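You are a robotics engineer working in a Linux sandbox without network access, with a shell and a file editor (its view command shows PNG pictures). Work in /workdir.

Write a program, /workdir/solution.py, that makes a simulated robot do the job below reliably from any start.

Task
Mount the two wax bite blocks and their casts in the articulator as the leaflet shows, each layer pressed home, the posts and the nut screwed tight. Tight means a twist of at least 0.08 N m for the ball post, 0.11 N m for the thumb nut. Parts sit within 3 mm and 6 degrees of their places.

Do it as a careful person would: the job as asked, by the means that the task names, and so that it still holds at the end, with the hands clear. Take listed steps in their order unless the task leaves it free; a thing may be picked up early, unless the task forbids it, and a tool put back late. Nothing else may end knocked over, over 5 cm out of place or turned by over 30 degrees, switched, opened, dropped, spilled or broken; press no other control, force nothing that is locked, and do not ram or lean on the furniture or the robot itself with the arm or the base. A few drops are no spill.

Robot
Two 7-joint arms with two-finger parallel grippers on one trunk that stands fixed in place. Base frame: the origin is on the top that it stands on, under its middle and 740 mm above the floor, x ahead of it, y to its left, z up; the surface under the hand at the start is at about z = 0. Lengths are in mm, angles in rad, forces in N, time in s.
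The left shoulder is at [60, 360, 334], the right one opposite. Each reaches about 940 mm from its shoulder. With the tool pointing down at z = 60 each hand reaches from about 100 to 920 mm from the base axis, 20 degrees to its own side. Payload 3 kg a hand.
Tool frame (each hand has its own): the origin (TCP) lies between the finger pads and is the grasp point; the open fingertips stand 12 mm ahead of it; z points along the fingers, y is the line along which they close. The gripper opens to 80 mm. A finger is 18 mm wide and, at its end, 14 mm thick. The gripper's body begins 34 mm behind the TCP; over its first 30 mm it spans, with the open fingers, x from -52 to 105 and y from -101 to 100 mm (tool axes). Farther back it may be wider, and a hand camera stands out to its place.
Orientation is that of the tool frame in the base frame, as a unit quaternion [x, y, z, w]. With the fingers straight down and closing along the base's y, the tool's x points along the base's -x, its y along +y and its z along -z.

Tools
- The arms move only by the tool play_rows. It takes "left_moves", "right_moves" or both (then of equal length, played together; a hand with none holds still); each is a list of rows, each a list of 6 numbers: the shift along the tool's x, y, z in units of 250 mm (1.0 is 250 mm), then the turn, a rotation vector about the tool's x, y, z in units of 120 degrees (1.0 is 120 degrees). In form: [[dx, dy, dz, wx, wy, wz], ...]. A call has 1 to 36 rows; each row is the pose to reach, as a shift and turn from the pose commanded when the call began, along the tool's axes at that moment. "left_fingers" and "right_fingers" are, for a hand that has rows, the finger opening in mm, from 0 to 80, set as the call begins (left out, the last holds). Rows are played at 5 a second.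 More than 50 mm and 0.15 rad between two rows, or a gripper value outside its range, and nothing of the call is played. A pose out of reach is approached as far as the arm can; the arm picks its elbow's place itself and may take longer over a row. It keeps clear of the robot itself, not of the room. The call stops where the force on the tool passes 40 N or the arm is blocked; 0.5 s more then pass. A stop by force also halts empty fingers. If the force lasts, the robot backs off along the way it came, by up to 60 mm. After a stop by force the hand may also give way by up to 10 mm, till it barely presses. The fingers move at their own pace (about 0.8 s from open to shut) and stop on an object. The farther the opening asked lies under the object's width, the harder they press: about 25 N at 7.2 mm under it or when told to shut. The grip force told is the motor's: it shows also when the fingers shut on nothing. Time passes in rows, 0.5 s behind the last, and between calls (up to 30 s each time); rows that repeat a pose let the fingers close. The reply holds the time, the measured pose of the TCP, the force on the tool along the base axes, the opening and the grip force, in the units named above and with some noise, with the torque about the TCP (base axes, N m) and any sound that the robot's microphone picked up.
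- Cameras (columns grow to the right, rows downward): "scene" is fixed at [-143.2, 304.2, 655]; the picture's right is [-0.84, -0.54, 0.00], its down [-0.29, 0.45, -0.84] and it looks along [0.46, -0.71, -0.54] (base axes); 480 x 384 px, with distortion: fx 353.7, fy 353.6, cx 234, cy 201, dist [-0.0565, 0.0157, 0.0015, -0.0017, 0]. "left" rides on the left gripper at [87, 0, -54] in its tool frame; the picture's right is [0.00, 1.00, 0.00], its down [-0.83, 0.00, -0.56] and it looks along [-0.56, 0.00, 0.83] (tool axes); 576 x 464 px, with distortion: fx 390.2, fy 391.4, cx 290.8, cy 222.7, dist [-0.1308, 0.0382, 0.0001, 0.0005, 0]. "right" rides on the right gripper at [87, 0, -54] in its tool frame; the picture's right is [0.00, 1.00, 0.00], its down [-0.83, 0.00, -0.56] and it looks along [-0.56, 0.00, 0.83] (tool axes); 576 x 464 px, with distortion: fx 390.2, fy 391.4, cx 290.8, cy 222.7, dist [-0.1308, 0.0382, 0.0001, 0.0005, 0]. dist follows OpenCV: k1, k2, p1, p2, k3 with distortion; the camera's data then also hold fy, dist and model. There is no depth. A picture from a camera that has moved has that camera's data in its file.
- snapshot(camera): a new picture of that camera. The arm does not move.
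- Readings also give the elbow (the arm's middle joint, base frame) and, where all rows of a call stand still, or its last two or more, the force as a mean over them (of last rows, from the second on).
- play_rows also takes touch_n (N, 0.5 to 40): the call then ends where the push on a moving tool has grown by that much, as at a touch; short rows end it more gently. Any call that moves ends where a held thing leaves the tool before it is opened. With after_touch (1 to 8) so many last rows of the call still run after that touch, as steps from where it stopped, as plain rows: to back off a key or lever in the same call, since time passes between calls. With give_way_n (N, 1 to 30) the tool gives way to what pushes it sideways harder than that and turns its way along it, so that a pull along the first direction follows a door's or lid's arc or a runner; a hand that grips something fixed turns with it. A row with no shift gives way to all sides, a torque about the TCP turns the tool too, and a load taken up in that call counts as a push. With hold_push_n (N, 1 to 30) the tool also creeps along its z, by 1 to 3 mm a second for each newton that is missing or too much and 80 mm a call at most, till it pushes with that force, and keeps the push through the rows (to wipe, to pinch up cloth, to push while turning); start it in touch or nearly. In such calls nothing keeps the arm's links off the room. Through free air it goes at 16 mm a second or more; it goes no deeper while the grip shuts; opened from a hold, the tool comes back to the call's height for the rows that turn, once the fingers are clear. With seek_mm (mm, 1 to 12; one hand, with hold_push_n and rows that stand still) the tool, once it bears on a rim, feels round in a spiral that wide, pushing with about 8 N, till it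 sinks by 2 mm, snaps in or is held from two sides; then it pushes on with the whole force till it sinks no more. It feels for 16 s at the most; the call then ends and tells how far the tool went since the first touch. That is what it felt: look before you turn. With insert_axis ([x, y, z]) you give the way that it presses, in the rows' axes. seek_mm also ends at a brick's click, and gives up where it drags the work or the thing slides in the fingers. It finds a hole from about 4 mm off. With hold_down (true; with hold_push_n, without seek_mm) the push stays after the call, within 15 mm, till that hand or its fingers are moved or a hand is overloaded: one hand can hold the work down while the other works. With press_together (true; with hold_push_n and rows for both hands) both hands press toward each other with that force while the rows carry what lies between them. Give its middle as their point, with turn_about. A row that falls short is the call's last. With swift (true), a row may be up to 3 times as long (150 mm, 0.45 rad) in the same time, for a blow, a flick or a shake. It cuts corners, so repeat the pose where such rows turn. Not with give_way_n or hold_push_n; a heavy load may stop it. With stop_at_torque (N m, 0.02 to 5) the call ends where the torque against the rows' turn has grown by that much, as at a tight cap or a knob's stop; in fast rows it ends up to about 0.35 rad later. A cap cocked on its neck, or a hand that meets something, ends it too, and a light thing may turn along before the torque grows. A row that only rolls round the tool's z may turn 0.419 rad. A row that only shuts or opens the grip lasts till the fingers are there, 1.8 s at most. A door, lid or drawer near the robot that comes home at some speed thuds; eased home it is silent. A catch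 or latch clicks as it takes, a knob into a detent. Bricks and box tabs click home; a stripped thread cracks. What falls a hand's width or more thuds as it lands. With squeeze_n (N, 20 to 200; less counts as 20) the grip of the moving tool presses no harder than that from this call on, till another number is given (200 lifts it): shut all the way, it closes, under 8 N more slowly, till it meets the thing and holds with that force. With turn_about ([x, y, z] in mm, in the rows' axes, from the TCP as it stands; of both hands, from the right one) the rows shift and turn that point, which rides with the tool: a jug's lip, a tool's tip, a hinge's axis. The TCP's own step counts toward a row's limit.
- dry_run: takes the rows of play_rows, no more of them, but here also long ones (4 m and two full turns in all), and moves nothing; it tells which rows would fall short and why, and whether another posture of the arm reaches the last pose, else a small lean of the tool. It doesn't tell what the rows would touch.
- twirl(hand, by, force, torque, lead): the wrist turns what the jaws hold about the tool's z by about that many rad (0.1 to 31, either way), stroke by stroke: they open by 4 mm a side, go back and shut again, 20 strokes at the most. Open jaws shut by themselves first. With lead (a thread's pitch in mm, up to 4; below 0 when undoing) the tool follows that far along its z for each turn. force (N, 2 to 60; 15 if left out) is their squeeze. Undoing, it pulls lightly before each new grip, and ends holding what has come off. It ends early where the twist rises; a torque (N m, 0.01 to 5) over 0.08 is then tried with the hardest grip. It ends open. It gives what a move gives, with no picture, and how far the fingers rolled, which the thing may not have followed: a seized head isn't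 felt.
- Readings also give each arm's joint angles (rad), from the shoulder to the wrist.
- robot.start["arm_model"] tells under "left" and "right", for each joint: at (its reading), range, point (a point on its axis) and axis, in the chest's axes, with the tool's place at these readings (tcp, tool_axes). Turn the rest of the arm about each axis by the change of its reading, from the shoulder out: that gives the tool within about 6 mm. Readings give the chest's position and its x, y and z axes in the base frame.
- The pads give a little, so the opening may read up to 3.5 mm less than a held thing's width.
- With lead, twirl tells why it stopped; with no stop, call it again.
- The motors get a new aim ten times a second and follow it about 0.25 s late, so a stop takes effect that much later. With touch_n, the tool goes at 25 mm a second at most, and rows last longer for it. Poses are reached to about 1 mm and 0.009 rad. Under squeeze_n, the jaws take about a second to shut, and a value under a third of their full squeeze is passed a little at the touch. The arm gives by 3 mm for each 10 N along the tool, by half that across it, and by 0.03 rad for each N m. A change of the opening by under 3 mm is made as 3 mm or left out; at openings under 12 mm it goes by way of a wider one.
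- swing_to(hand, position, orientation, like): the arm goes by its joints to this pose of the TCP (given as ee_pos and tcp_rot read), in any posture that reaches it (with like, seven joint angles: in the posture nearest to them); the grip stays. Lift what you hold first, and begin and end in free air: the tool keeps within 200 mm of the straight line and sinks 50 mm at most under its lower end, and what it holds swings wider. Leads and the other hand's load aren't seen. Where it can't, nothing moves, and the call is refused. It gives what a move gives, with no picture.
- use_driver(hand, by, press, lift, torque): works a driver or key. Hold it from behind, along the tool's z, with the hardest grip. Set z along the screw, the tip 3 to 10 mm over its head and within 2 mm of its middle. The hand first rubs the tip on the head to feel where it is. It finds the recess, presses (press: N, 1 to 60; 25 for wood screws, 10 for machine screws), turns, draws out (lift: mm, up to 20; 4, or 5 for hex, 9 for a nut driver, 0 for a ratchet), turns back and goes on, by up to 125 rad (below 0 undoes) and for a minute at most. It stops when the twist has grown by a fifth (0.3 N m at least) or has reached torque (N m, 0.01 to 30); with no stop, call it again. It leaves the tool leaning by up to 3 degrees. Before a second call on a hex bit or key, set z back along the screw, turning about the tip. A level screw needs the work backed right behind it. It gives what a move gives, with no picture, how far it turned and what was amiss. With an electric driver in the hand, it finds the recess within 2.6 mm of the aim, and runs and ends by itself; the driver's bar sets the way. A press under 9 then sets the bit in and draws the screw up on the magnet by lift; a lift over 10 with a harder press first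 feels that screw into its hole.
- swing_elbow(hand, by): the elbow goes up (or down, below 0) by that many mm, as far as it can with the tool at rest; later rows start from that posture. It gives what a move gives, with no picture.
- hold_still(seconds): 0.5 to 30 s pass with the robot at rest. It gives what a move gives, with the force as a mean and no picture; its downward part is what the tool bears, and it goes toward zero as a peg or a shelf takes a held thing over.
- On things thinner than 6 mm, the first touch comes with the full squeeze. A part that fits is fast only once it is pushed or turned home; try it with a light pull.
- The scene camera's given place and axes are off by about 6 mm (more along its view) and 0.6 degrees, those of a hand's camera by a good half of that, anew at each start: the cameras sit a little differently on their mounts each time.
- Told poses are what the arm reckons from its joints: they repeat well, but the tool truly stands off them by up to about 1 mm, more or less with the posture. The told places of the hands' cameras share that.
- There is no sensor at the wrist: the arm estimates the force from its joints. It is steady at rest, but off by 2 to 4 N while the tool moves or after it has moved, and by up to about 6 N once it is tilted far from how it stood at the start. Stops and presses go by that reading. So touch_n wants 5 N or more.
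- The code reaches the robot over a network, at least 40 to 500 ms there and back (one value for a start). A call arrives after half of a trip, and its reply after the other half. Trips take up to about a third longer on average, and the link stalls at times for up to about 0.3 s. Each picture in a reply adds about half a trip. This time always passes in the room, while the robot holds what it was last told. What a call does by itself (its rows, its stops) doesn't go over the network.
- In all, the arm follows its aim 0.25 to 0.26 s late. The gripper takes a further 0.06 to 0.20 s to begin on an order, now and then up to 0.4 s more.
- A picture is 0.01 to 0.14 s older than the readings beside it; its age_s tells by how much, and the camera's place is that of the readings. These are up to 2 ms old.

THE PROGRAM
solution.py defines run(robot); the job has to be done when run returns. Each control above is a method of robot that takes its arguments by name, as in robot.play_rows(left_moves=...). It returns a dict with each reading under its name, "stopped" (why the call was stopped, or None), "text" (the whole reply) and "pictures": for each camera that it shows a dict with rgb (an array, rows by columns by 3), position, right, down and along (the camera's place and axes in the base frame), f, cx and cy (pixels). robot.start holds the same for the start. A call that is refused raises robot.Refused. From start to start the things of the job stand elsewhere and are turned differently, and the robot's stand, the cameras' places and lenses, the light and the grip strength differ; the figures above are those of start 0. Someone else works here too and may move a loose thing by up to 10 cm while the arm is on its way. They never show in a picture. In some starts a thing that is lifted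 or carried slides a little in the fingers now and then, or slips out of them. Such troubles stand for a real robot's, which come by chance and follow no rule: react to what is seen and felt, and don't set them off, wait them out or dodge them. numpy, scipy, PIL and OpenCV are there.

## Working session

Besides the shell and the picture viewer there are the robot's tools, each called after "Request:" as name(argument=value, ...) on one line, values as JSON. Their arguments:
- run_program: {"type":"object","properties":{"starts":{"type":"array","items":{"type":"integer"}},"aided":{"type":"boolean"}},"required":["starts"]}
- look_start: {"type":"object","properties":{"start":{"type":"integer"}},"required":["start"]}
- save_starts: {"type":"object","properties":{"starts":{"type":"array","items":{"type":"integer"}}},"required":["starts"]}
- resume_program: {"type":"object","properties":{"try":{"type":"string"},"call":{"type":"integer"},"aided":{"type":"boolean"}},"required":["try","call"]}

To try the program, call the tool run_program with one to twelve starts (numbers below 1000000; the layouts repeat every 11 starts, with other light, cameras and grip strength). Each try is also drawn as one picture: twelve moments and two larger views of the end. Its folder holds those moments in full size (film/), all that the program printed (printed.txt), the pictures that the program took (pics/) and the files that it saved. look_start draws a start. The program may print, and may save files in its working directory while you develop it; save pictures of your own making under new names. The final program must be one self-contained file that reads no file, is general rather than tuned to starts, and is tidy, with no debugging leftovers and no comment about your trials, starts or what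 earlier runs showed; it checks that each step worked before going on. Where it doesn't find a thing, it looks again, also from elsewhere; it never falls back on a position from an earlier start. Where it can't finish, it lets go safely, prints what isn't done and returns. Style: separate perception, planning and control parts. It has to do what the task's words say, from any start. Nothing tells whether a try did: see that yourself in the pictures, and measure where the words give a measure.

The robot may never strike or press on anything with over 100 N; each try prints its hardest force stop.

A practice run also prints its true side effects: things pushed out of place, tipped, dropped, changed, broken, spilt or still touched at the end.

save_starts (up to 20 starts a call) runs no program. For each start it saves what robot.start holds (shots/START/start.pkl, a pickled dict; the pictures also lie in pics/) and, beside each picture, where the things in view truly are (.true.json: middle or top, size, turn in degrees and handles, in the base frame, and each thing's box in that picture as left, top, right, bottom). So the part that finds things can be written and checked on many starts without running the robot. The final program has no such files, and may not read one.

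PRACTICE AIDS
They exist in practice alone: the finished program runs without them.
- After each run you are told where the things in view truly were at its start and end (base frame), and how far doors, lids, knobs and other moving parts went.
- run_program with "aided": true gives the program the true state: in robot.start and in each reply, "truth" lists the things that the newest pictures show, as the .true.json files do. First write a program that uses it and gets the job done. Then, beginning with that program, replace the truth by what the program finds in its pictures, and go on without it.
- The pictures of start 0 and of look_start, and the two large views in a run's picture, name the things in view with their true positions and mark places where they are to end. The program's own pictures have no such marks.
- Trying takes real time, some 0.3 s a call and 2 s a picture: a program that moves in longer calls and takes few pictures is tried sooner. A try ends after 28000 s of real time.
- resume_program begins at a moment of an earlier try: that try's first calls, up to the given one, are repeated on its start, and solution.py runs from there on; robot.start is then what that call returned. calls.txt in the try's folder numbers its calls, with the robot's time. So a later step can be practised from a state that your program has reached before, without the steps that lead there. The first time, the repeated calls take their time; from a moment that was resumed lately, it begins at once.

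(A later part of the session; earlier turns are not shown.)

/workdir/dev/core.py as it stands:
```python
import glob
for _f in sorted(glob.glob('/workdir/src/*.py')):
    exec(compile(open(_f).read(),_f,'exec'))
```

View /tmp/pv.png

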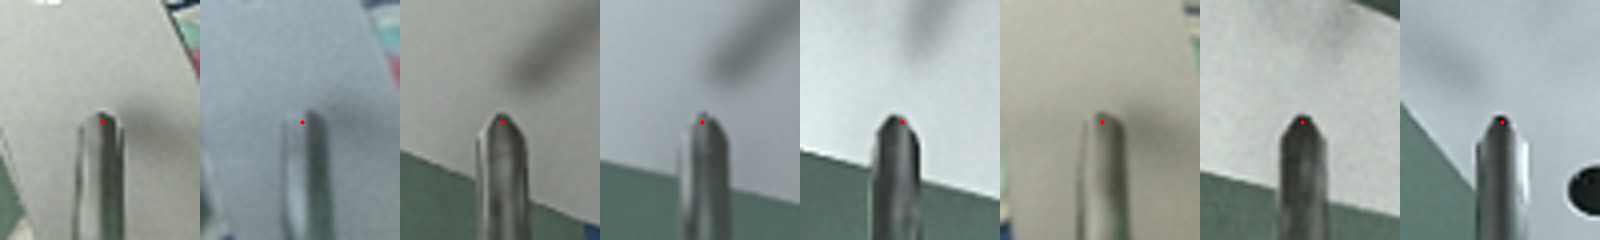

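```bash
cd /workdir; ls; wc -l src/*.py; cat dev/stub.py; cat dev/rig.py; cat /tmp/p.py
```

```text
dev
pics
runs
shots
solution.py
src
start0
   208 src/10_geometry.py
   102 src/20_models.py
   191 src/25_parts.py
   193 src/30_vision.py
   123 src/33_detect.py
   241 src/35_survey.py
   470 src/40_planning.py
   146 src/50_control.py
   469 src/60_job.py
  2143 total
import sys; sys.path.insert(0,'/workdir/dev')
from rig import run
"""Development harness: traces the job into trace.txt, logs pictures and fits, prints a short summary."""
import sys,time,pickle,os,re,traceback,glob,shutil; sys.path.insert(0,'/workdir/dev')
import core
from lib2 import *
np.set_printoptions(precision=1,suppress=True,linewidth=220)
LOG=[]; R=None; OUT=open('trace.txt','w',buffering=1); J=None
def say(*a): print(f'[{R.n} {R.now:.0f}s]',*a,file=OUT)
def fmt(h): return f'{h.side[0]} w{h.grip.width:.0f}{"a" if h.grip.aside else ""} y{h.yaw:.0f} t{h.tilt} r{h.roll:.0f}' if h else '-'
def show(x):
    if isinstance(x,Part): return x.name
    if isinstance(x,Hold): return fmt(x)
    if isinstance(x,Arm): return x.side
    if isinstance(x,Move): return f'<{x.part.name} {x.cost:.1f} {fmt(x.take)} > {fmt(x.put)} @{show(x.goal)}>'
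    if isinstance(x,np.ndarray): return str(np.r_[x[:3,3],yaw_of(x),lean_of(x)]) if x.shape==(4,4) else str(x)
    if isinstance(x,(tuple,list)): return '('+', '.join(map(show,x))+')'
    if isinstance(x,float): return f'{x:.2f}'
    if isinstance(x,(View,dict,Overview)) or callable(x): return '.'
    return str(x)[:60]
def trace(cls,*names,after=False):
    for n in names:
        def wrap_(f,n=n):
            def g(self,*a,**k):
                if not after: say(n,*map(show,a))
                o=f(self,*a,**k)
                if after and o is not None: say(n,*map(show,a),'->',show(o))
                return o
            return g
        if hasattr(cls,n): setattr(cls,n,wrap_(getattr(cls,n)))
def watch_fit(name):
    f0=getattr(core,name)
    def fit(scenes,pose,doubt,frame=None,**k):
        f=f0(scenes,pose,doubt,frame,**k); who=sys._getframe(1).f_code.co_name; fr=pose if frame is None else frame
        if who in('<genexpr>','fit','fit_widening'): return f
        say(f'     fit {who} s={f.support:.2f} n={f.count} d={xyzr(inverse(fr)@f.pose@inverse(pose)@fr)}')
        if LOG: LOG[-1]['fits'].append((who,scenes[0][1].lofts,pose,f.pose,f.support,[(m.lofts,p) for m,p in scenes[0][2][:2]]))
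        return f
    setattr(core,name,fit)
watch_fit('fit_edges'); watch_fit('fit_widening')
class Rig(Spy):
    def __init__(s,r,n=0): super().__init__(r); s.n=n; s.now=0
    def __getattr__(s,name):
        f=getattr(s.r,name)
        def g(**k):
            s.n+=1
            try: o=f(**k)
            except s.Refused as e: say(f'   ! refused {name}:',e); raise
            s.take(o); s.last=o; s.now=o.get('time') or s.now
            if name=='dry_run' and 'fall short' in o['text']: say('   ! dry',o['text'][:300])
            e=extra(o['text']) if name not in('snapshot','dry_run') else ' '.join(name+' '+h for h in re.findall('heard:.*',o['text']))
            if e.strip() and not(name=='twirl' and 'stopped' not in e and 'heard' not in e): say('   !',e[:200])
            return o
        return g
_look=Arm.look
def look(a):
    v=_look(a); LOG.append(dict(pic=R.last['pictures'][a.side],cor=a.correction,w=a.opening,truth=R.last.get('truth'),side=a.side,n=R.n,fits=[])); return v
Arm.look=look
_press=Arm.press
def press_(a,limit,floor,*r,**k):
    F0=a.force; g=a.glide; rows=[]
    def glide(*x,**y):
        o=g(*x,**y); rows.append(f'{a.pose[2,3]-floor:.1f}:{(a.force-F0)[2]:.0f}({np.linalg.norm((a.force-F0)[:2]):.0f})'); return o
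    a.glide=glide
    try: o=_press(a,limit,floor,*r,**k)
    finally: del a.glide
    say('   press over floor',' '.join(rows)); return o
Arm.press=press_
_grasp=Arm.grasp
def grasp(a,sq): _grasp(a,sq); say(f'   grasp w={a.opening} f={R.last[a.side+"_grasp_force"]}')
Arm.grasp=grasp
_init=Setback.__init__
def init(s,*a): _init(s,*a); say('SETBACK',*a)
Setback.__init__=init
def truth_line(parts):
    if 'base' not in R.T: return ''
    B=inverse(tpose(R.T['base'])); o=[]
    for p in parts:
        ts=[t for t in (R.__dict__.get('posts',[]) if p.kind=='post' else [R.T.get(p.kind)]) if t]
        if not ts: continue
        d,t=min(((inverse(p.seat)@B@tpose(dict(t,yaw=t.get('yaw',0))),t) for t in ts),key=lambda x:np.linalg.norm(x[0][:3,3]))
        o.append(f"{p.kind[:3]+p.kind.split()[-1][0]} {d[0,3]:.0f},{d[1,3]:.0f},{d[2,3]:.0f}"+('' if p.round else f' y{yaw_of(d):.0f}')+(f" t{t.get('tilt')}" if t.get('tilt') else ''))
    return ' | '.join(o)
_mount=Job.mount
def mount(j,part):
    say('=====',part.name); _mount(j,part); say('TRUE',truth_line([*j.mounted,part]),'loose',j.loose_fits(part))
    pickle.dump(dict(n=R.n,things={k.name:v for k,v in j.things.items()},fix=j.bench.fixtures,bare=j.bench.bare,arms={k:(a.correction,a.mat) for k,a in j.arms.items()},sounds=j.sounds,off=j.loose_fits(part)),open(f'state{len(j.mounted)+1}.pkl','wb'))
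Job.mount=mount
trace(Hands,'take','drag','set_down','survey','come_clear'); trace(Job,'put_on','tighten','press_home','straighten')
trace(Planner,'towards_mounting','towards_room','turning','mounted_hold',after=True); trace(Job,'lower',after=True)
_inspect=Bench.inspect
def inspect(b,view,part):
    o=_inspect(b,view,part); say('inspect',part.name,show(off_seat(part,b.things))); return o
Bench.inspect=inspect
def begin(robot,n=0):
    global R,J
    R=Rig(robot,n); J=Job(R); return J
def restore(j,run,done):
    s=pickle.load(open(f'/workdir/runs/{run}/state{done}.pkl','rb')); R.n=s['n']
    j.things.update({p:s['things'][p.name] for p in(BASE,RACK,*LEAFLET)}); j.bench.fixtures,j.bench.bare=s['fix'],s['bare']; j.mounted+=LEAFLET[:done]; j.sounds+=s['sounds']; j.loose_before=s['off']
    for k,a in j.arms.items(): a.correction,a.mat=s['arms'][k]
def finish():
    pickle.dump(LOG,open('log.pkl','wb')); print(f'{R.now:.0f}s',J.sounds.count('snap'),'snaps',J.sounds.count('pop'),'pops',J.sounds.count('thud'),'thuds',truth_line(LEAFLET))
def run(robot):
    j=begin(robot)
    try: j.run()
    except Exception: traceback.print_exc(file=OUT); print(traceback.format_exc()[-400:])
    finally: finish()
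_stack=Bench.locate_stack
def stack(b,view):
    o=_stack(b,view); say('stack',show(off_seat(TOP_PLATE,b.things)),'TRUE',truth_line(LEAFLET[2:6]+(TOP_ARM,))); return o
Bench.locate_stack=stack
def resume(robot,run,done,extra=lambda j:None):
    j=begin(robot); restore(j,run,done); extra(j)
    try:
        for part in LEAFLET[done:]:
            j.persist(j.mount,part); j.mounted.append(part); j.loose_before=j.loose_fits(part)
    except Exception: traceback.print_exc(file=OUT); print(traceback.format_exc()[-400:])
    finally: finish()
import re
def sub(f,a,b,n=1):
    s=open('/workdir/src/'+f).read(); assert s.count(a)>=1,(f,a[:60]); assert n==0 or s.count(a)==n,(f,a[:60],s.count(a)); open('/workdir/src/'+f,'w').write(s.replace(a,b))
def cut(f,start,end,new):
    s=open('/workdir/src/'+f).read(); i=s.index(start); j=s.index(end,i) if end else len(s); open('/workdir/src/'+f,'w').write(s[:i]+new+s[j:])
```

```bash
cd /workdir; cat src/60_job.py
```

```text
# ----------------------------------------------------------------------------------------------
# Handling: both arms, moving about and moving parts
# ----------------------------------------------------------------------------------------------

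@dataclass
class Load:
    """A part in a hand, with its pose in the tool frame and the hold and pose in which it was taken."""
    arm: Arm
    part: Part
    in_hand: np.ndarray
    hold: Hold
    origin: np.ndarray

    @property
    def pose(self):
        return self.arm.pose @ self.in_hand

    def tool_for(self, goal, hold):
        """The tool pose that brings the part to the goal; a round part may turn so that the hand stays as planned."""
        yaw = yaw_of(hold.pose @ self.in_hand) if self.part.round else 0
        return goal @ turn("z", yaw) @ inverse(self.in_hand)


class Hands:
    def __init__(self, robot):
        self.sounds = []
        self.arms = {side: Arm(robot, side, self.sounds) for side in ("left", "right")}
        self.bench = Bench(joined(arm.chain.column() for arm in self.arms.values()))
        self.planner = Planner({side: arm.chain for side, arm in self.arms.items()}, self.bench)
        self.things = self.bench.things
        self.load = None

    # Getting about

    def swing(self, arm, joints):
        """Go to a posture; if there is no direct way, by way of the parking place."""
        try:
            self.swing_directly(arm, joints)
        except Blocked:
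            self.swing_directly(arm, self.planner.parks[arm.side])
            self.swing_directly(arm, joints)

    def swing_directly(self, arm, joints):
        if np.abs(arm.joints - joints).max() < 0.05:
            return
        load = self.load if self.load and self.load.arm is arm else None
        space = self.planner.space(arm.side, without(self.things, load and load.part))
        way = space.route(arm.joints, joints, arm.opening, load and (load.part.mesh, load.in_hand))
        if way is None:
            raise Blocked(f"there is no free way for the {arm.side} arm")
        risen, _, goal = arm.chain.forward([*way, joints])[0]
        if distance(arm.pose, risen) > 5 and not arm.glide(risen, pace=15):
            raise Setback(f"the {arm.side} hand was stopped as it rose")
        arm.swing(way[1])
        if distance(arm.pose, goal) > 5:
            roomy = space.way_gap(joints, arm.opening, None) > 15
            if not (arm.glide(goal, pace=15) if roomy else arm.creep(goal)):
                raise Setback(f"the {arm.side} hand was stopped as it sank")

    def park(self, arm):
        self.swing(arm, self.planner.parks[arm.side])

    def hover(self, arm, tool, height):
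        """Bring the tool over a pose, in a posture from which it can go straight down."""
        self.park(next(other for other in self.arms.values() if other is not arm))
        joints, strain = arm.chain.postures(*(above(tool, z) for z in (height, height / 2, 0)))
        if not np.isfinite(strain[0]):
            raise Blocked(f"the {arm.side} arm does not reach")
        self.swing(arm, joints[0])
        self.check_load()
        if not arm.can_reach(tool):
            raise Blocked(f"the {arm.side} arm cannot go down there")

    def approach(self, part, hold):
        """Bring the open hand over a part and return the arm with its picture."""
        arm = self.arms[hold.side]
        arm.open_to(hold.grip.opening)
        with self.planner.trying(part, hold):
            self.hover(arm, self.things[part] @ hold.pose, HOVER)
        return arm, arm.look()

    # Looking round

    def get_ready(self):
        """Park the arms and find out how their cameras sit."""
        for arm in sorted(self.arms.values(), key=lambda arm: -arm.pose[0, 3]):
            arm.glide(at_height(arm.pose, max(arm.pose[2, 3], 380)))
            arm.swing(self.planner.parks[arm.side])
        for arm in self.arms.values():
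            fits = []
            while len(fits) < 3 and not any(fit.support > 0.5 for fit in fits):
                if fits:
                    arm.glide(shift(60, 0, -40) @ arm.pose @ turn("z", 25))
                views = []
                for opening in (20, 50, 80):
                    arm.open_to(opening)
                    views.append(arm.look())
                fits.append(camera_correction(views))
            arm.correction = best_fit(fits).pose

    def overview(self, x, offset):
        """Pictures from straight above along the bench; each arm takes those of its side."""
        shots = []
        for side, ys in (("left", (80, 320, 560)), ("right", (-160, -400, -640))):
            arm, views = self.arms[side], []
            self.park(self.arms["right" if side == "left" else "left"])
            arm.open_to(80)
            for y in ys:
                camera = pose_of((x, y + offset, 450), [[0, 1, 0], [1, 0, 0], [0, 0, -1]])
                joints, strain = arm.chain.postures(camera @ inverse(CAMERA_MOUNT))
                if np.isfinite(strain[0]):
                    with contextlib.suppress(Blocked):
                        self.swing(arm, joints[0])
                        views.append(arm.look())
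            if views and arm.mat is None:
                arm.mat = mat_hue(views)
            shots += [(view, arm.mat) for view in views]
        return Overview(shots)

    def survey(self, mounted):
        """Find everything anew; if something is missing, look again from elsewhere."""
        for station in ((330, 0), (400, 120)):
            with contextlib.suppress(NotFound):
                return self.bench.survey(self.overview(*station), mounted)
        self.bench.survey(self.overview(260, -60), mounted)

    # Taking and setting down

    def check_load(self):
        if self.load and self.load.arm.opening < 4:
            part, self.load = self.load.part, None
            raise Setback(f"the {part.name} slipped out of the fingers")

    def take(self, part, hold):
        arm, view = self.approach(part, hold)
        seen = self.bench.locate_resting(view, part)
        with self.planner.trying(part, hold):
            if not arm.creep(above(seen @ hold.pose, 30), seen @ hold.pose):
                raise Blocked(f"the hand did not get down to the {part.name}")
        arm.grasp(part.squeeze)
        if abs(arm.opening - hold.grip.width) > (8 if hold.grip.rough else 5):
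            raise Setback(f"the fingers did not close on the {part.name} as they should")
        self.load = Load(arm, part, inverse(arm.pose) @ seen, hold, seen)
        return arm

    def pick_up(self, part, hold):
        arm, height = self.take(part, hold), lift_height(part, self.things)
        up = np.array([0, 0, 1]) if lies(self.load.origin) else self.load.origin[:3, 2]
        if not arm.creep(shift(*height * up) @ arm.pose, touch=20):
            raise Setback(f"the {part.name} was held back as it was lifted")
        self.check_load()

    def look_at_load(self):
        load = self.load
        self.check_load()
        view = load.arm.look()
        load.in_hand = measure_held(view, load.part, load.in_hand)
        self.things[load.part] = load.pose
        return view

    def let_go(self):
        load, self.load = self.load, None
        self.things[load.part] = load.pose
        self.back_off(load.arm, load.hold.grip.opening)

    @staticmethod
    def back_off(arm, opening):
        arm.open_to(opening)
        arm.creep(above(arm.pose, HOVER), touch=20)

    def set_down(self, spot, hold):
        load, arm = self.load, self.load.arm
        self.hover(arm, spot @ hold.pose, HOVER)
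        view = self.look_at_load()
        in_rack = rack_hole_at(load.part, spot, self.things) is not None
        if in_rack:
            self.bench.locate(view, RACK)
            spot = rack_hole_at(load.part, spot, self.things)
            load.in_hand = measure_tip(view, load.in_hand) if load.part is PIN else load.in_hand
        tool = load.tool_for(spot, hold)
        if arm.creep(above(tool, 4), touch=6 if in_rack else 9):
            arm.ease(arm.press(5, tool[2, 3] - 4))
        elif in_rack:
            arm.seek(8)
        if arm.pose[2, 3] > tool[2, 3] + 8:
            raise Setback(f"the spot for the {load.part.name} is not free")
        self.let_go()
        self.things[load.part] = spot

    def relocate(self, move):
        """Bring a loose part to another spot."""
        if move.part is BASE:
            return self.shift_base(move)
        if not move.take.grip.width:
            return self.drag(move)
        self.pick_up(move.part, move.take)
        with self.planner.trying(move.part, move.put):
            return self.set_down(move.goal, move.put)

    def shift_base(self, move):
        """The base is heavy, so it is only raised a little."""
        arm = self.take(BASE, move.take)
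        goal = self.load.tool_for(at_height(move.goal, self.load.origin[2, 3]), move.put)
        arm.glide(above(arm.pose, 1.5), above(goal, 1.5), goal, pace=4, spin_pace=2)
        self.let_go()
        self.bench.locate(arm.look(), BASE)

    def drag(self, move):
        """Slide a part along under the shut fingertips; should it stay behind, another touch is chosen next time."""
        arm, view = self.approach(move.part, move.take)
        tool = self.bench.locate(view, move.part) @ move.take.pose
        self.planner.ban(move.part, move.take)
        if not arm.creep(above(tool, 6)):
            raise Setback(f"the hand did not get down to the {move.part.name}")
        arm.press(8, tool[2, 3] - 8, step=0.8)
        arm.glide(shift(*(move.goal @ move.take.pose - tool)[:2, 3]) @ arm.pose, pace=3, rest=2)
        self.back_off(arm, 0)
        self.things[move.part] = move.goal
        self.bench.locate(arm.look(), move.part)

    def come_clear(self):
        """After a setback: put back what is held, and lift the hands off the work."""
        load = self.load
        if load and load.part is not BASE:
            with contextlib.suppress(Setback):
                self.check_load()
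                load.arm.creep(above(load.arm.pose, load.part.lead_in + 10), touch=20)
                self.set_down(*self.planner.resting_place(load.part, load.origin, load.hold, self.things))
        if self.load:
            self.load.arm.creep(at_height(self.load.arm.pose, self.load.hold.pose[2, 3]), touch=6)
            self.let_go()
        for arm in self.arms.values():
            if arm.pose[2, 3] < 200:
                self.back_off(arm, min(80, arm.opening + 8 * arm.gripping))


# ----------------------------------------------------------------------------------------------
# The job
# ----------------------------------------------------------------------------------------------

class Job(Hands):
    ATTEMPTS = 8

    def __init__(self, robot):
        super().__init__(robot)
        self.mounted, self.loose_before = [], 0

    def run(self):
        try:
            self.get_ready()
            self.survey([])
            self.persist(self.make_room)
            for part in LEAFLET:
                self.persist(self.mount, part)
                self.mounted.append(part)
                self.loose_before = self.loose_fits(part)
            print("Not done: a layer was not heard to snap home." if self.loose_before else "The articulator is assembled.")
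        except Setback as setback:
            print(f"Stopped: {setback}. Not done: {', '.join(part.name for part in LEAFLET[len(self.mounted):])}.")
        for arm in self.arms.values():
            with contextlib.suppress(Setback):
                self.park(arm)

    def persist(self, step, *arguments):
        """Do a step; after a setback come clear, look at everything anew and try again."""
        for attempts_left in reversed(range(self.ATTEMPTS)):
            try:
                return step(*arguments)
            except Setback as setback:
                self.come_clear()
                if not attempts_left:
                    raise
                print(f"Trying again: {setback}.")
                self.survey(self.mounted)

    def make_room(self):
        for _ in range(4):
            move = self.planner.towards_room(self.things)
            if not move.take:
                break
            self.relocate(move)

    def mount(self, part):
        if not seated(part, self.things, part.thread + 2):
            self.put_on(self.bring(part))
            if not seated(part, self.things, part.thread + 2):
                raise Setback(f"the {part.name} did not land on its seat")
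        if part.thread:
            self.tighten(part)
        if part is NUT:
            self.untwist()
        if part.push or part is PIN:
            self.press_home(NUT if part is PIN else part)
        if part is TOP_PLATE:
            self.straighten()
        if not seated(part, self.things):
            raise Setback(f"the {part.name} is not down on its seat")

    # Putting a part on

    def bring(self, part):
        """Take the part and hold it over its seat; returns the hold for putting it on."""
        for _ in range(6):
            move = self.planner.towards_mounting(part, self.things)
            if not move.take:
                break
            if move.part is part and distance(move.goal, seat_of(part, self.things)) < 1:
                self.pick_up(part, move.take)
                with self.planner.trying(part, move.put):
                    self.hover(self.load.arm, move.goal @ move.put.pose, approach_height(part))
                return move.put
            self.relocate(move)
        self.planner.banned.clear()
        raise Setback(f"there is no room to take the {part.name} and put it on")

    def aim(self, hold):
        """Hold the load just over its seat, measure both in one picture, and return the tool pose for the seat.
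        The pin is held beside its hole for that, where its tip shows against the plain top arm; in the hold for a
        fallen pin neither of them is in view."""
        load, part = self.load, self.load.part
        self.look_at_load()
        station = above(seat_of(part, self.things) @ shift(y=20 * (part is PIN)), part.lead_in + 7)
        if not load.arm.creep(load.tool_for(station, hold)):
            raise Setback(f"the {part.name} touched something on its way")
        view = self.look_at_load()
        if part is PIN and hold.tilt in FOR_LYING:
            return load.tool_for(seat_of(part, self.things), hold)
        self.bench.locate_articulator(view, part)
        seat = seat_of(part, self.things)
        if part is PIN:
            load.in_hand = measure_tip(view, load.in_hand)
            seat[:2, 3] = apply(self.bench.locate(view, TOP_ARM, (1, 1, 0.1, 0.1, 0.1, 1)), (*PEG, 17))[:2]
        return load.tool_for(seat, hold)

    def lower(self, tool):
        """Bring the load down, feeling its way where it enters and where it lands; returns how high it stayed."""
        arm, part, floor = self.load.arm, self.load.part, tool[2, 3]
        arm.arrive(above(tool, part.lead_in + 5), pace=5)
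        arm.creep(above(tool, part.lead_in), touch=6)
        for _ in range(4):
            last = arm.pose[2, 3] < floor + 14
            bottom = floor + (part.drop or -3) if last else arm.pose[2, 3] - 9
            load = arm.press(part.force, bottom, 0.7 if part in ON_WAX else 1.2, lambda: part.snaps and self.home(part))
            if last or load[2] >= part.force:
                break
            if not arm.glide(at_height(arm.pose, floor + 4), pace=2.5, touch_n=7):
                arm.glide(above(arm.pose, 3), rest=2)
        height = arm.pose[2, 3] - floor
        arm.ease(load)
        return height

    def feel_down(self, tool):
        """Lower the load, and where it lands on a rim, try again close by; returns whether it is safe to let go.
        A screw has also caught where it sinks clearly deeper than beside."""
        arm, part, heights = self.load.arm, self.load.part, []
        for place in hops(tool, part.play):
            heights.append(self.lower(place))
            self.check_load()
            caught = max(part.caught, max(heights) - 1.5 if part.thread else 0)
            if heights[-1] < caught or (part.snaps and self.home(part)):
                return True
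            arm.creep(above(arm.pose, part.lead_in + 5 - heights[-1]), touch=20)
            if heights[0] < caught:
                return self.lower(tool) < caught
        return False

    def put_on(self, hold):
        arm, part = self.load.arm, self.load.part
        if not any(self.feel_down(self.aim(hold)) for _ in range(2)):
            raise Setback(f"the {part.name} does not go down onto its seat")
        self.let_go()
        self.bench.inspect(arm.look(), part)

    # Pressing home

    def loose_fits(self, part):
        """How many of the push fits up to this part have not been heard to snap home, or have popped out since."""
        fits = sum(other.snaps for other in {*self.mounted, part})
        return max(0, fits - self.sounds.count("snap") + self.sounds.count("pop"))

    def home(self, part):
        """Whether the part has snapped home with no layer popping out; under the nut all of them have to be home."""
        return self.loose_fits(part) <= (0 if part is NUT else self.loose_before)

    def press_home(self, part):
        """Push on a part with the fingertips until it is home. The wax pops out of its joints under a side load, and
        goes home again once the nut holds the layers in line and is pushed."""
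        for force in part.presses:
            if self.home(part):
                break
            hold = self.planner.mounted_hold(part, self.things, [part.push])
            arm, view = self.approach(part, hold)
            self.bench.inspect(view, part)
            tool = seat_of(part, self.things) @ level(off_seat(part, self.things)) @ hold.pose
            arm.creep(above(tool, 6))
            arm.press(force, tool[2, 3] - 10, until=lambda: self.home(part))
            arm.glide(above(arm.pose, 20), pace=2.5)
            arm.creep(above(tool, HOVER), touch=20)
            self.bench.inspect(arm.look(), part)

    # Screwing

    def over_screw(self, part):
        """Bring the open hand down round a screw; returns the arm, its pose at the seat, the height and the stroke.
        The nut is turned about the axis that it should have, since its stud stands on the wax, which gives."""
        hold, stroke = self.planner.turning(part, self.things)
        height = np.clip(off_seat(part, self.things)[2, 3], 0, part.thread)
        self.things[part] = above(seat_of(part, self.things), height)
        arm, view = self.approach(part, hold)
        if part is NUT:
            self.bench.locate_stack(view)
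        axis = seat_of(part, self.things) if part is NUT else self.bench.inspect(view, part)
        tool = seat_of(part, self.things) @ hold.pose
        tool[:2, 3] = apply(axis, (0, 0, hold.pose[2, 3]))[:2]
        arm.creep(above(tool, height))
        return arm, tool, height, arm.free_stroke(stroke)

    def tighten(self, part):
        """Screw a part down its stud, stroke by stroke, until it takes the torque."""
        arm, tool, height, stroke = self.over_screw(part)
        for turned in range(0, int(360 * (part.thread / PITCH + 5)), stroke):
            if arm.gripping:
                arm.open_to(part.grips[0].opening)
            arm.glide(above(tool, max(0, height - turned * PITCH / 360)), spin_pace=8.4, rest=2)
            if arm.twirl(stroke, 20, part.torque):
                self.back_off(arm, part.grips[0].opening)
                view = arm.look()
                self.bench.inspect(view, part)
                return self.bench.locate_stack(view) if part is NUT else None
        raise Setback(f"the {part.name} does not get tight")

    def untwist(self):
        """The nut can drag the upper layers round; then slacken it, set them straight and tighten it again."""
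        for _ in range(3):
            if not askew(self.things):
                break
            arm, tool, _, stroke = self.over_screw(NUT)
            arm.glide(arm.pose @ turn("z", min(stroke, 50)), rest=2)
            arm.grasp(NUT.squeeze)
            arm.glide(arm.pose @ turn("z", -min(stroke, 50)), spin_pace=3, rest=2)
            self.back_off(arm, NUT.grips[0].opening)
            self.straighten()
            self.tighten(NUT)

    def straighten(self):
        """While the top plate sits askew: raise it a little with the layers that hang on it, and move it back."""
        for _ in range(3):
            if not askew(self.things):
                break
            hold = self.planner.mounted_hold(TOP_PLATE, self.things, [ASTRIDE_TOP_ARM])
            arm, view = self.approach(TOP_PLATE, hold)
            seen = self.bench.locate_stack(view)
            if not askew(self.things):
                break
            if not arm.creep(above(seen @ hold.pose, 20), seen @ hold.pose):
                raise Setback(f"the hand did not get down to the {TOP_PLATE.name}")
            arm.grasp(TOP_PLATE.squeeze)
            goal = seat_of(TOP_PLATE, self.things) @ turn("z", -0.2 * yaw_of(off_seat(TOP_PLATE, self.things)))
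            arm.glide(above(arm.pose, 2.8), pace=0.7, rest=2)
            arm.glide(at_height(goal, seen[2, 3]) @ inverse(seen) @ arm.pose, pace=0.7, spin_pace=1, rest=2)
            arm.glide(above(arm.pose, -2.8), pace=0.7, rest=2)
            self.back_off(arm, hold.grip.opening)
            self.bench.locate_stack(arm.look())


def run(robot):
    Job(robot).run()
```

```bash
cd /workdir; cat src/35_survey.py src/50_control.py
```

```text
# ----------------------------------------------------------------------------------------------
# Perception, part 3: what stands where
# ----------------------------------------------------------------------------------------------

TRUNK = np.c_[np.linspace((-30, 0, 0), (-90, 0, 500), 12), np.full(12, 65)]
LEAFLET_LEAN, LEAFLET_HEIGHT = 30.0, 270.0


def best_fit(fits):
    return max(fits, key=lambda fit: fit.support)


def camera_correction(views):
    """How a hand camera truly sits on its mount, told from where the finger pads show in pictures from one pose."""
    tool, camera = views[0].tool, views[0].camera
    scenes = [(view, finger_mesh(view.opening, (FINGER_PAD,)), []) for view in views]
    offsets = itertools.product((-5, 0, 5), (-9, -3, 3, 9), (-10, 0, 10))
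    guesses = [camera @ shift(*offset) @ inverse(camera) @ tool for offset in offsets]
    fit = best_fit(fit_edges(scenes, guess, (2, 2, 4, 0.05, 0.05, 0.05), frame=camera) for guess in guesses)
    fit = fit_edges(scenes, fit.pose, (3, 3, 5, 0.25, 0.25, 0.3), frame=camera, search=False)
    return replace(fit, pose=inverse(CAMERA_MOUNT) @ inverse(fit.pose) @ camera)


def fit_widening(scenes, guess, doubt, frame=None):
    """Fit near the guess, and farther from it if that finds clearly more edges."""
    near, far = (fit_edges(scenes, guess, np.multiply(doubt, scale), frame) for scale in (1, 3))
    if far.support > near.support + 0.05:
        return best_fit([near, fit_edges(scenes, far.pose, doubt, frame)])
    return near


def measure_held(view, part, in_hand):
    """The pose of a held part in the tool frame."""
    doubt = {"post": (1, 1, 1, 2, 1, 0), "incisal pin": (1, 1, 0.5, 2, 0.1, 0)}.get(part.kind, (2, 1, 1, 2.5, 2, 2))
    scenes, guess = [(view, part.mesh, [own_fingers(view)])], view.tool @ in_hand
    fit = fit_widening(scenes, guess, doubt, view.tool)
    for slide in (4, 8, 12, 16, 20, 24) if fit.support < 0.7 else ():
        slid = fit_edges(scenes, above(guess, -slide), np.add(doubt, (0, 0, 1, 0, 1, 0)), view.tool)
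        fit = slid if slid.support > fit.support + 0.08 else fit
    if fit.support < 0.33:
        raise Setback(f"the {part.name} does not sit in the fingers as it was taken")
    return inverse(view.tool) @ fit.pose


def measure_tip(view, in_hand):
    """The held pin can swing about the line between the pads; how far it has, only its tip on a plain ground tells."""
    line = outline(view, PIN.mesh, view.tool @ in_hand, spacing=1.0)
    points, normals = (values[line.points[:, 2] < 5.1] for values in (line.points, line.normals))
    if len(points) < 6:
        return in_hand
    normals = normals * np.sign(((view.project(apply(view.tool @ in_hand, points))
                                  - view.project(apply(view.tool @ in_hand, (0, 0, 8)))) * normals).sum(1, keepdims=True))

    def merit(pose):
        profiles = edge_profiles(view, view.project(apply(view.tool @ pose, points)), normals, 7)
        return profiles[:, 7].mean() - profiles[:, 11:].max(1).mean() / 2

    return max((turn("y", swing) @ in_hand for swing in np.arange(-5, 5, 0.1)), key=merit)


def resting_doubt(part, pose, reach):
    """How far a part that stands or lies on the bench, or stands in the rack, may be off a guess; and the frame of that."""
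    if lies(pose):
        return (1, reach, reach, reach, 1, 0), pose @ shift(z=60)
    lean = 3.0 if part is PIN else 0.1
    return (reach, reach, 0.5, lean, lean, 0 if part.round else 1.5 * reach), pose


def union_mesh(parts):
    return Mesh(*[apply(part.seat, loft) for part in parts for loft in part.mesh.lofts])


def room_map(free, balls):
    """For each cell of the grid, how far it is to a cell that is not free or lies under a ball."""
    free = free.astype(np.uint8)
    for row, column, radius in np.rint(np.c_[balls[:, :2] - GRID[0, 0], balls[:, 3] + 1] / CELL).astype(int).tolist():
        cv2.circle(free, (column, row), radius, 0, -1)
    return cv2.distanceTransform(free, cv2.DIST_L2, 5) * CELL


def in_map(cells, points):
    index = np.clip(np.rint((points - GRID[0, 0]) / CELL).astype(int), 0, np.subtract(cells.shape, 1))
    return cells[index[..., 0], index[..., 1]]


class Bench:
    """The poses of the parts, balls (x, y, z, radius) that fill everything else, and the cells of bare mat."""

    def __init__(self, pedestals):
        self.pedestals = pedestals
        self.things, self.fixtures, self.bare = {}, TRUNK, np.zeros(GRID.shape[:2], bool)

    # From above

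    def survey(self, overview, mounted):
        """Find the articulator with its mounted parts, the loose parts, and what else is in the way."""
        built, loose = [BASE, *mounted], [part for part in LEAFLET if part not in mounted]
        base = self.find_stand(overview, BASE, union_mesh(built))
        found = {part: base @ part.seat for part in built}
        if any(part.kind in RACK_HOLES for part in loose):
            found[RACK] = self.find_stand(overview, RACK, RACK.mesh)
        self.find_loose(overview, found, [(part, *guess) for part in loose for guess in self.guesses(overview, part, found)])
        self.find_loose(overview, found, [(part, *guess) for part in loose if part not in found and part.kind in LYING
                                          for guess in overview.rod_guesses(part.kind, base)])
        missing = [part.name for part in loose if part not in found]
        if missing:
            raise NotFound(f"not found: the {' and the '.join(missing)}")
        self.things.update(found)
        self.map_room(*overview.ground([(part.mesh, pose) for part, pose in self.things.items()]))

    def find_stand(self, overview, part, mesh):
        guesses = [pose for _, pose in overview.guesses(part.kind)] + ([self.things[part]] if part in self.things else [])
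        fit = best_fit([Fit(NOWHERE), *(overview.fit(mesh, guess, *resting_doubt(part, guess, 3)) for guess in guesses)])
        if fit.support < 0.5:
            raise NotFound(f"not found: the {part.name}")
        return fit.pose

    def guesses(self, overview, part, found):
        """The (match, pose) pairs that are worth a fit: by hue and shape or in the rack, and where it was left."""
        if part.kind in RACK_HOLES:
            guesses = [(0.7, hole) for hole in rack_holes(part, found)]
        else:
            guesses = overview.guesses(part.kind, found[BASE])
        if part in self.things and on_articulator(part, self.things):
            guesses.append((0.8, found[BASE] @ inverse(self.things[BASE]) @ self.things[part]))
        return guesses + [(0.75, pose) for other, pose in self.things.items() if other.kind == part.kind and pose[2, 3] < 2]

    def find_loose(self, overview, found, guesses):
        """Fit the (part, match, pose) guesses, and add the best one for each part and place to what is found."""
        hiders = [(part.mesh, pose) for part, pose in found.items() if part is RACK or on_articulator(part, found)]
        finds = [(on_articulator(part, {**found, part: fit.pose}), match + fit.support, part, fit.pose)
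                 for part, match, guess in guesses
                 for fit in [overview.fit(part.mesh, guess, *resting_doubt(part, guess, 3), hiders)] if fit.support > 0.47]
        for _, merit, part, pose in sorted(finds, key=lambda find: find[:2], reverse=True):
            rivals = [found[other] for other in found if other is not RACK and not on_articulator(other, found)]
            if merit > 1.25 and part not in found and all(distance(pose, rival) > 15 for rival in rivals):
                found[part] = self.by_keys(overview, part, pose)

    @staticmethod
    def by_keys(overview, part, pose):
        """A plate looks the same when turned half round, but for its keys."""
        if part.kind not in KEY_MARKS:
            return pose
        ways = [overview.fit(part.mesh, way, *resting_doubt(part, way, 3)).pose for way in (pose, pose @ turn("z", 180))]
        return max(ways, key=lambda way: overview.fit(KEY_MARKS[part.kind], way, (0.7, 0.7, 0.3, 0.1, 0.1, 2)).support)

    def map_room(self, mat, table):
        """The leaflet leans back from the far end of the mat. Other things are taken to be low near the articulator
        and tall away from it."""
        base, (x, y) = self.things[BASE][:2, 3], GRID.transpose(2, 0, 1)
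        self.bare = mat > 0.5
        foot = np.median((x * self.bare).max(0)[np.abs(y[0] - base[1]) < 180])
        along, z = (side.ravel() for side in np.meshgrid(np.arange(-700, 700, 15), np.arange(0, LEAFLET_HEIGHT, 12)))
        leaflet = np.c_[foot + 11 + z * np.tan(np.radians(LEAFLET_LEAN)), along, z, np.full(len(z), 10)]
        taken = cv2.morphologyEx((mat + table < 0.5).astype(np.uint8), cv2.MORPH_OPEN, disc(2))
        cells = GRID[::6, ::6][taken[::6, ::6] > 0]
        cells = cells[(cells[:, 0] < foot - 10) & (cdist(cells, self.pedestals[:, :2]).min(1) > 100)]
        heights = np.clip(1.5 * (np.linalg.norm(cells - base, axis=1) - 350), 30, 240)
        tops = np.c_[cells, heights - 9, np.full(len(cells), 9)]
        self.fixtures = joined([TRUNK, leaflet, tops, tops[heights > 100] * (1, 1, 0.55, 1)])

    def free_spots(self, part, *layouts):
        """Poses on the mat in which the part has most room in all of these layouts, the best first."""
        balls = joined([self.pedestals, self.fixtures, *(placed_balls(other.mesh, pose) for things in layouts
                                                         for other, pose in without(things, part).items())])
        balls = balls[balls[:, 2] < 200]
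        to_any, to_tall = room_map(self.bare, balls), room_map(np.ones_like(self.bare), balls[balls[:, 2] + balls[:, 3] > 55])
        spots = GRID[::5, ::5][to_any[::5, ::5] > 10]
        spots, found = spots[np.linalg.norm(spots - self.things[BASE][:2, 3], axis=1) < 400], []
        fallen = lies(self.things[part])
        for yaw in (0,) if part.round and not fallen else yaw_of(self.things[part]) + np.arange(0, 360, 45):
            rest = turn("z", yaw) @ (LYING[part.kind] if fallen else np.eye(4))
            room = in_map(to_any, spots[:, None] + placed_balls(part.mesh, rest)[:, :2]).min(1)
            merit = np.where(room > 8, np.minimum(room, 30) + np.minimum(in_map(to_tall, spots), 125) / 2, 0)
            for rank in range(8):
                if merit.max(initial=0) > 0:
                    spot = spots[merit.argmax()]
                    found.append((rank, -merit.max(), shift(*spot) @ rest))
                    merit[np.linalg.norm(spots - spot, axis=1) < 45] = 0
        return [pose for *_, pose in sorted(found, key=lambda item: item[:2])]

    # From close by

    def hiders(self, view, *parts):
        """The bodies that may hide these parts."""
        return [own_fingers(view), *((other.mesh, pose) for other, pose in self.things.items()
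                                     if other not in parts and distance(pose, self.things[parts[0]]) < 220)]

    def locate(self, view, part, doubt=None, pivot=0.0):
        """Measure a part near where it is taken to be; its lean is in doubt about a point so far up its axis."""
        guess = self.things[part]
        doubt, frame = (doubt, guess @ shift(z=pivot)) if doubt else resting_doubt(part, guess, 2.5)
        fit = fit_widening([(view, part.mesh, self.hiders(view, part))], guess, doubt, frame)
        if fit.support < 0.4:
            raise Setback(f"the {part.name} is not where it was")
        self.things[part] = fit.pose
        return fit.pose

    def locate_resting(self, view, part):
        """Measure a part that is to be taken; the foot of one in the rack is where its hole is."""
        if rack_hole_at(part, self.things[part], self.things) is None:
            return self.locate(view, part)
        self.locate(view, RACK)
        self.things[part] = min(rack_holes(part, self.things), key=functools.partial(distance, self.things[part]))
        return self.locate(view, part, (0.3, 0.3, 0.05, 3, 3, 0) if part is PIN else (1, 1, 0.5, 0.1, 0.1, 0), 15)

    def locate_articulator(self, view, part):
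        """Measure the base together with what has been mounted on it before this part."""
        scene = (view, union_mesh(before(part)), self.hiders(view, *before(part)))
        fit = fit_edges([scene], at_height(level(self.things[BASE]), 0.2), (2, 2, 0.7, 0.05, 0.05, 1))
        if fit.support < 0.36:
            raise Setback("the articulator is not where it was")
        self.things.update({other: level(fit.pose) @ other.seat for other in before(part)})

    def locate_group(self, view, parts, guess, doubt, pivot):
        """Where the base would stand if these parts sat exactly on their seats, judged at the height of the pivot."""
        fit = fit_edges([(view, union_mesh(parts), self.hiders(view, *parts))], guess, doubt, above(guess, pivot))
        if fit.support < 0.36:
            raise Setback("the articulator is not where it was")
        return above(level(fit.pose @ shift(z=pivot)), -pivot)

    def locate_stack(self, view):
        """Measure the firm parts of the articulator and, apart from them, the upper layers, which can turn on the wax."""
        built = {part: inverse(self.things[BASE]) @ pose for part, pose in self.things.items()
                 if part is not RACK and on_articulator(part, self.things)}
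        self.locate_articulator(view, TOP_PLATE)
        firm = [part for part in FIRM if part in built]
        base = self.locate_group(view, firm, self.things[BASE], (1.5, 1.5, 0.7, 0.3, 0.3, 0.5), 140)
        self.things.update({part: base @ pose for part, pose in built.items()})
        upper = self.locate_group(view, UPPER, base, (1.5, 1.5, 0.7, 0.5, 0.5, 3), 110)
        self.things.update({part: upper @ part.seat for part in UPPER})
        return self.things[TOP_PLATE]

    def inspect(self, view, part):
        """Measure a part that has been put on the articulator, and the articulator in the same picture."""
        self.locate_articulator(view, part)
        if part is PIN:
            return self.locate(view, PIN, (1, 1, 1, 1.5, 1.5, 0), PIN.lead_in - 8)
        return self.locate(view, part, (1, 1, 2, 1, 1, 0 if part.round else 2))


# ----------------------------------------------------------------------------------------------
# Control of one arm
# ----------------------------------------------------------------------------------------------

PITCH = 1.0


class Arm:
    def __init__(self, robot, side, sounds):
        self.robot, self.side, self.sounds = robot, side, sounds
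        self.chain = Chain(robot.start, side)
        self.correction, self.mat = np.eye(4), None
        self.note(robot.start)

    def note(self, reply):
        side = self.side
        self.pose = pose_of(reply[f"{side}_ee_pos"], Rotation.from_quat(reply[f"{side}_tcp_rot"]).as_matrix())
        self.joints = np.array(reply[f"{side}_joint angles"])
        self.force, self.torque = np.array(reply[f"{side}_ft_force"]), np.array(reply[f"{side}_torque"])
        self.opening, self.gripping = reply[f"{side}_width"], reply[f"{side}_grasp_force"] > 5
        self.stopped, self.fell_short = reply.get("stopped"), "out of reach" in reply["text"]

    def call(self, control, **arguments):
        """Use one of the robot's controls, and keep what was heard meanwhile."""
        try:
            reply = control(**arguments)
        except self.robot.Refused as refusal:
            raise Blocked(f"the {self.side} arm refused a call ({refusal})") from None
        self.sounds += re.findall(r"snap|pop|crack|thud", " ".join(re.findall(r"heard:.*", reply["text"])))
        return reply

    def look(self):
        picture = self.call(self.robot.snapshot, camera=self.side)["pictures"][self.side]
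        return View(picture, self.correction, self.opening)

    def rows(self, targets, pace, spin_pace):
        """Rows that lead through the targets in steps of at most pace mm and spin_pace degrees."""
        poses = [self.pose]
        for target in targets:
            start = poses[-1]
            count = int(np.ceil(max(distance(start, target) / pace, angle(start, target) / spin_pace, 1e-6)))
            poses += [between(start, target, (index + 1) / count) for index in range(count)]
        steps = [inverse(self.pose) @ pose for pose in poses[1:]]
        return [[*map(float, step[:3, 3] / 250), *map(float, spin_of(step) / np.radians(120))] for step in steps]

    def play(self, rows, fingers=None, **options):
        options[f"{self.side}_moves"] = rows
        if fingers is not None:
            options[f"{self.side}_fingers"] = float(fingers)
        self.note(self.call(self.robot.play_rows, **options))

    def can_reach(self, *targets):
        reply = self.call(self.robot.dry_run, **{f"{self.side}_moves": self.rows(targets, 1000, 80)})
        return "fall short" not in reply["text"]

    def glide(self, *targets, pace=20.0, spin_pace=7.0, rest=1, **options):
        """Move in straight lines; returns whether the arm ran to the end without a stop."""
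        rows = self.rows(targets, pace, spin_pace)
        if len(rows) + rest > 36:
            return self.glide(*targets, pace=pace * 1.15, spin_pace=min(spin_pace * 1.15, 8.4), rest=rest, **options)
        self.play(rows + rows[-1:] * rest, **options)
        if self.fell_short and (distance(self.pose, targets[-1]) > 2 or angle(self.pose, targets[-1]) > 2):
            self.stopped = self.stopped or "out of reach"
        return not self.stopped

    def arrive(self, target, **options):
        """Move through free air and make sure that the tool is there."""
        self.glide(target, rest=2, **options)
        if not self.stopped and (distance(self.pose, target) > 0.3 or angle(self.pose, target) > 0.25):
            self.glide(target, rest=2)
        if self.stopped or distance(self.pose, target) > 2 or angle(self.pose, target) > 1.5:
            raise Setback(f"the {self.side} hand did not get where it should ({self.stopped or 'out of reach'})")

    def set_fingers(self, opening, **options):
        self.play([[0.0] * 6] * 4, opening, **options)

    def swing(self, joints):
        """Go by the joints; where the robot refuses that, lead the tool along the same way."""
        tools = self.chain.forward(np.linspace(self.joints, joints, 9)[1:])[0]
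        position, orientation = tools[-1, :3, 3], Rotation.from_matrix(tools[-1, :3, :3]).as_quat()
        try:
            self.note(self.call(self.robot.swing_to, hand=self.side, position=position.tolist(),
                                orientation=orientation.tolist(), like=joints.tolist()))
        except Blocked:
            if not self.can_reach(*tools):
                raise Blocked(f"the {self.side} arm cannot get there") from None
            for pair in tools.reshape(-1, 2, 4, 4):
                if not self.glide(*pair):
                    break
        if self.stopped or distance(self.pose, tools[-1]) > 10:
            raise Setback(f"the {self.side} arm was stopped on its way")

    def creep(self, *targets, touch=9.0):
        """Move at a pace at which a touch does no harm; returns whether nothing was touched."""
        return self.glide(*targets, pace=5.0, spin_pace=4.0, rest=2, touch_n=touch)

    def open_to(self, opening):
        for _ in range(3):
            if abs(self.opening - opening) > 2:
                self.set_fingers(opening)

    def grasp(self, squeeze):
        """Shut the fingers and wait until they stand still."""
        for _ in range(4):
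            before = self.opening
            self.set_fingers(0, squeeze_n=squeeze)
            if abs(self.opening - before) < 0.4:
                break

    def press(self, limit, floor, step=1.2, until=lambda: False):
        """Push down step by step, giving way sideways, until the load reaches the limit, the tool is down at the
        floor or the condition holds. Returns the load."""
        unloaded, drift, load = self.force, np.zeros(2), np.zeros(3)
        for _ in range(30):
            aside = np.zeros(2)
            if load[2] > 3.5:
                drift += 0.05 * load[:2]
                aside = np.clip(drift + 0.1 * load[:2], -1, 1)
            self.glide(shift(*aside, -step) @ self.pose, rest=2)
            load = self.force - unloaded
            if self.stopped or load[2] >= limit or self.pose[2, 3] < floor or until():
                break
        return load

    def seek(self, force):
        """Feel round on a rim until the load sinks into the hole below."""
        self.play([[0.0] * 6] * 3, hold_push_n=force, seek_mm=4, insert_axis=(-self.pose[2, :3]).tolist())

    def free_stroke(self, most):
        """The longest screwing stroke for which the wrist has room to spare; without that, a twirl first swings the hand back."""
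        sense = np.sign(self.chain.axes[6] @ self.chain.tool[:3, 2])
        room = np.degrees(max(sense * (self.chain.limits[6] - self.joints[6]))) - 20
        return next((stroke for stroke in (80, 60, 45, 30)
                     if stroke <= min(most, room) and self.can_reach(self.pose @ turn("z", stroke + 10))), 15)

    def twirl(self, degrees, squeeze, torque):
        """One screwing stroke, which ends with the fingers open; returns whether the torque was reached."""
        by = float(np.radians(degrees))
        self.note(self.call(self.robot.twirl, hand=self.side, by=by, force=squeeze, torque=torque, lead=PITCH))
        return "torque asked" in (self.stopped or "")

    def ease(self, load):
        """Take a load off the tool."""
        self.glide(shift(*load / 3.3) @ self.pose, pace=2.0)
```

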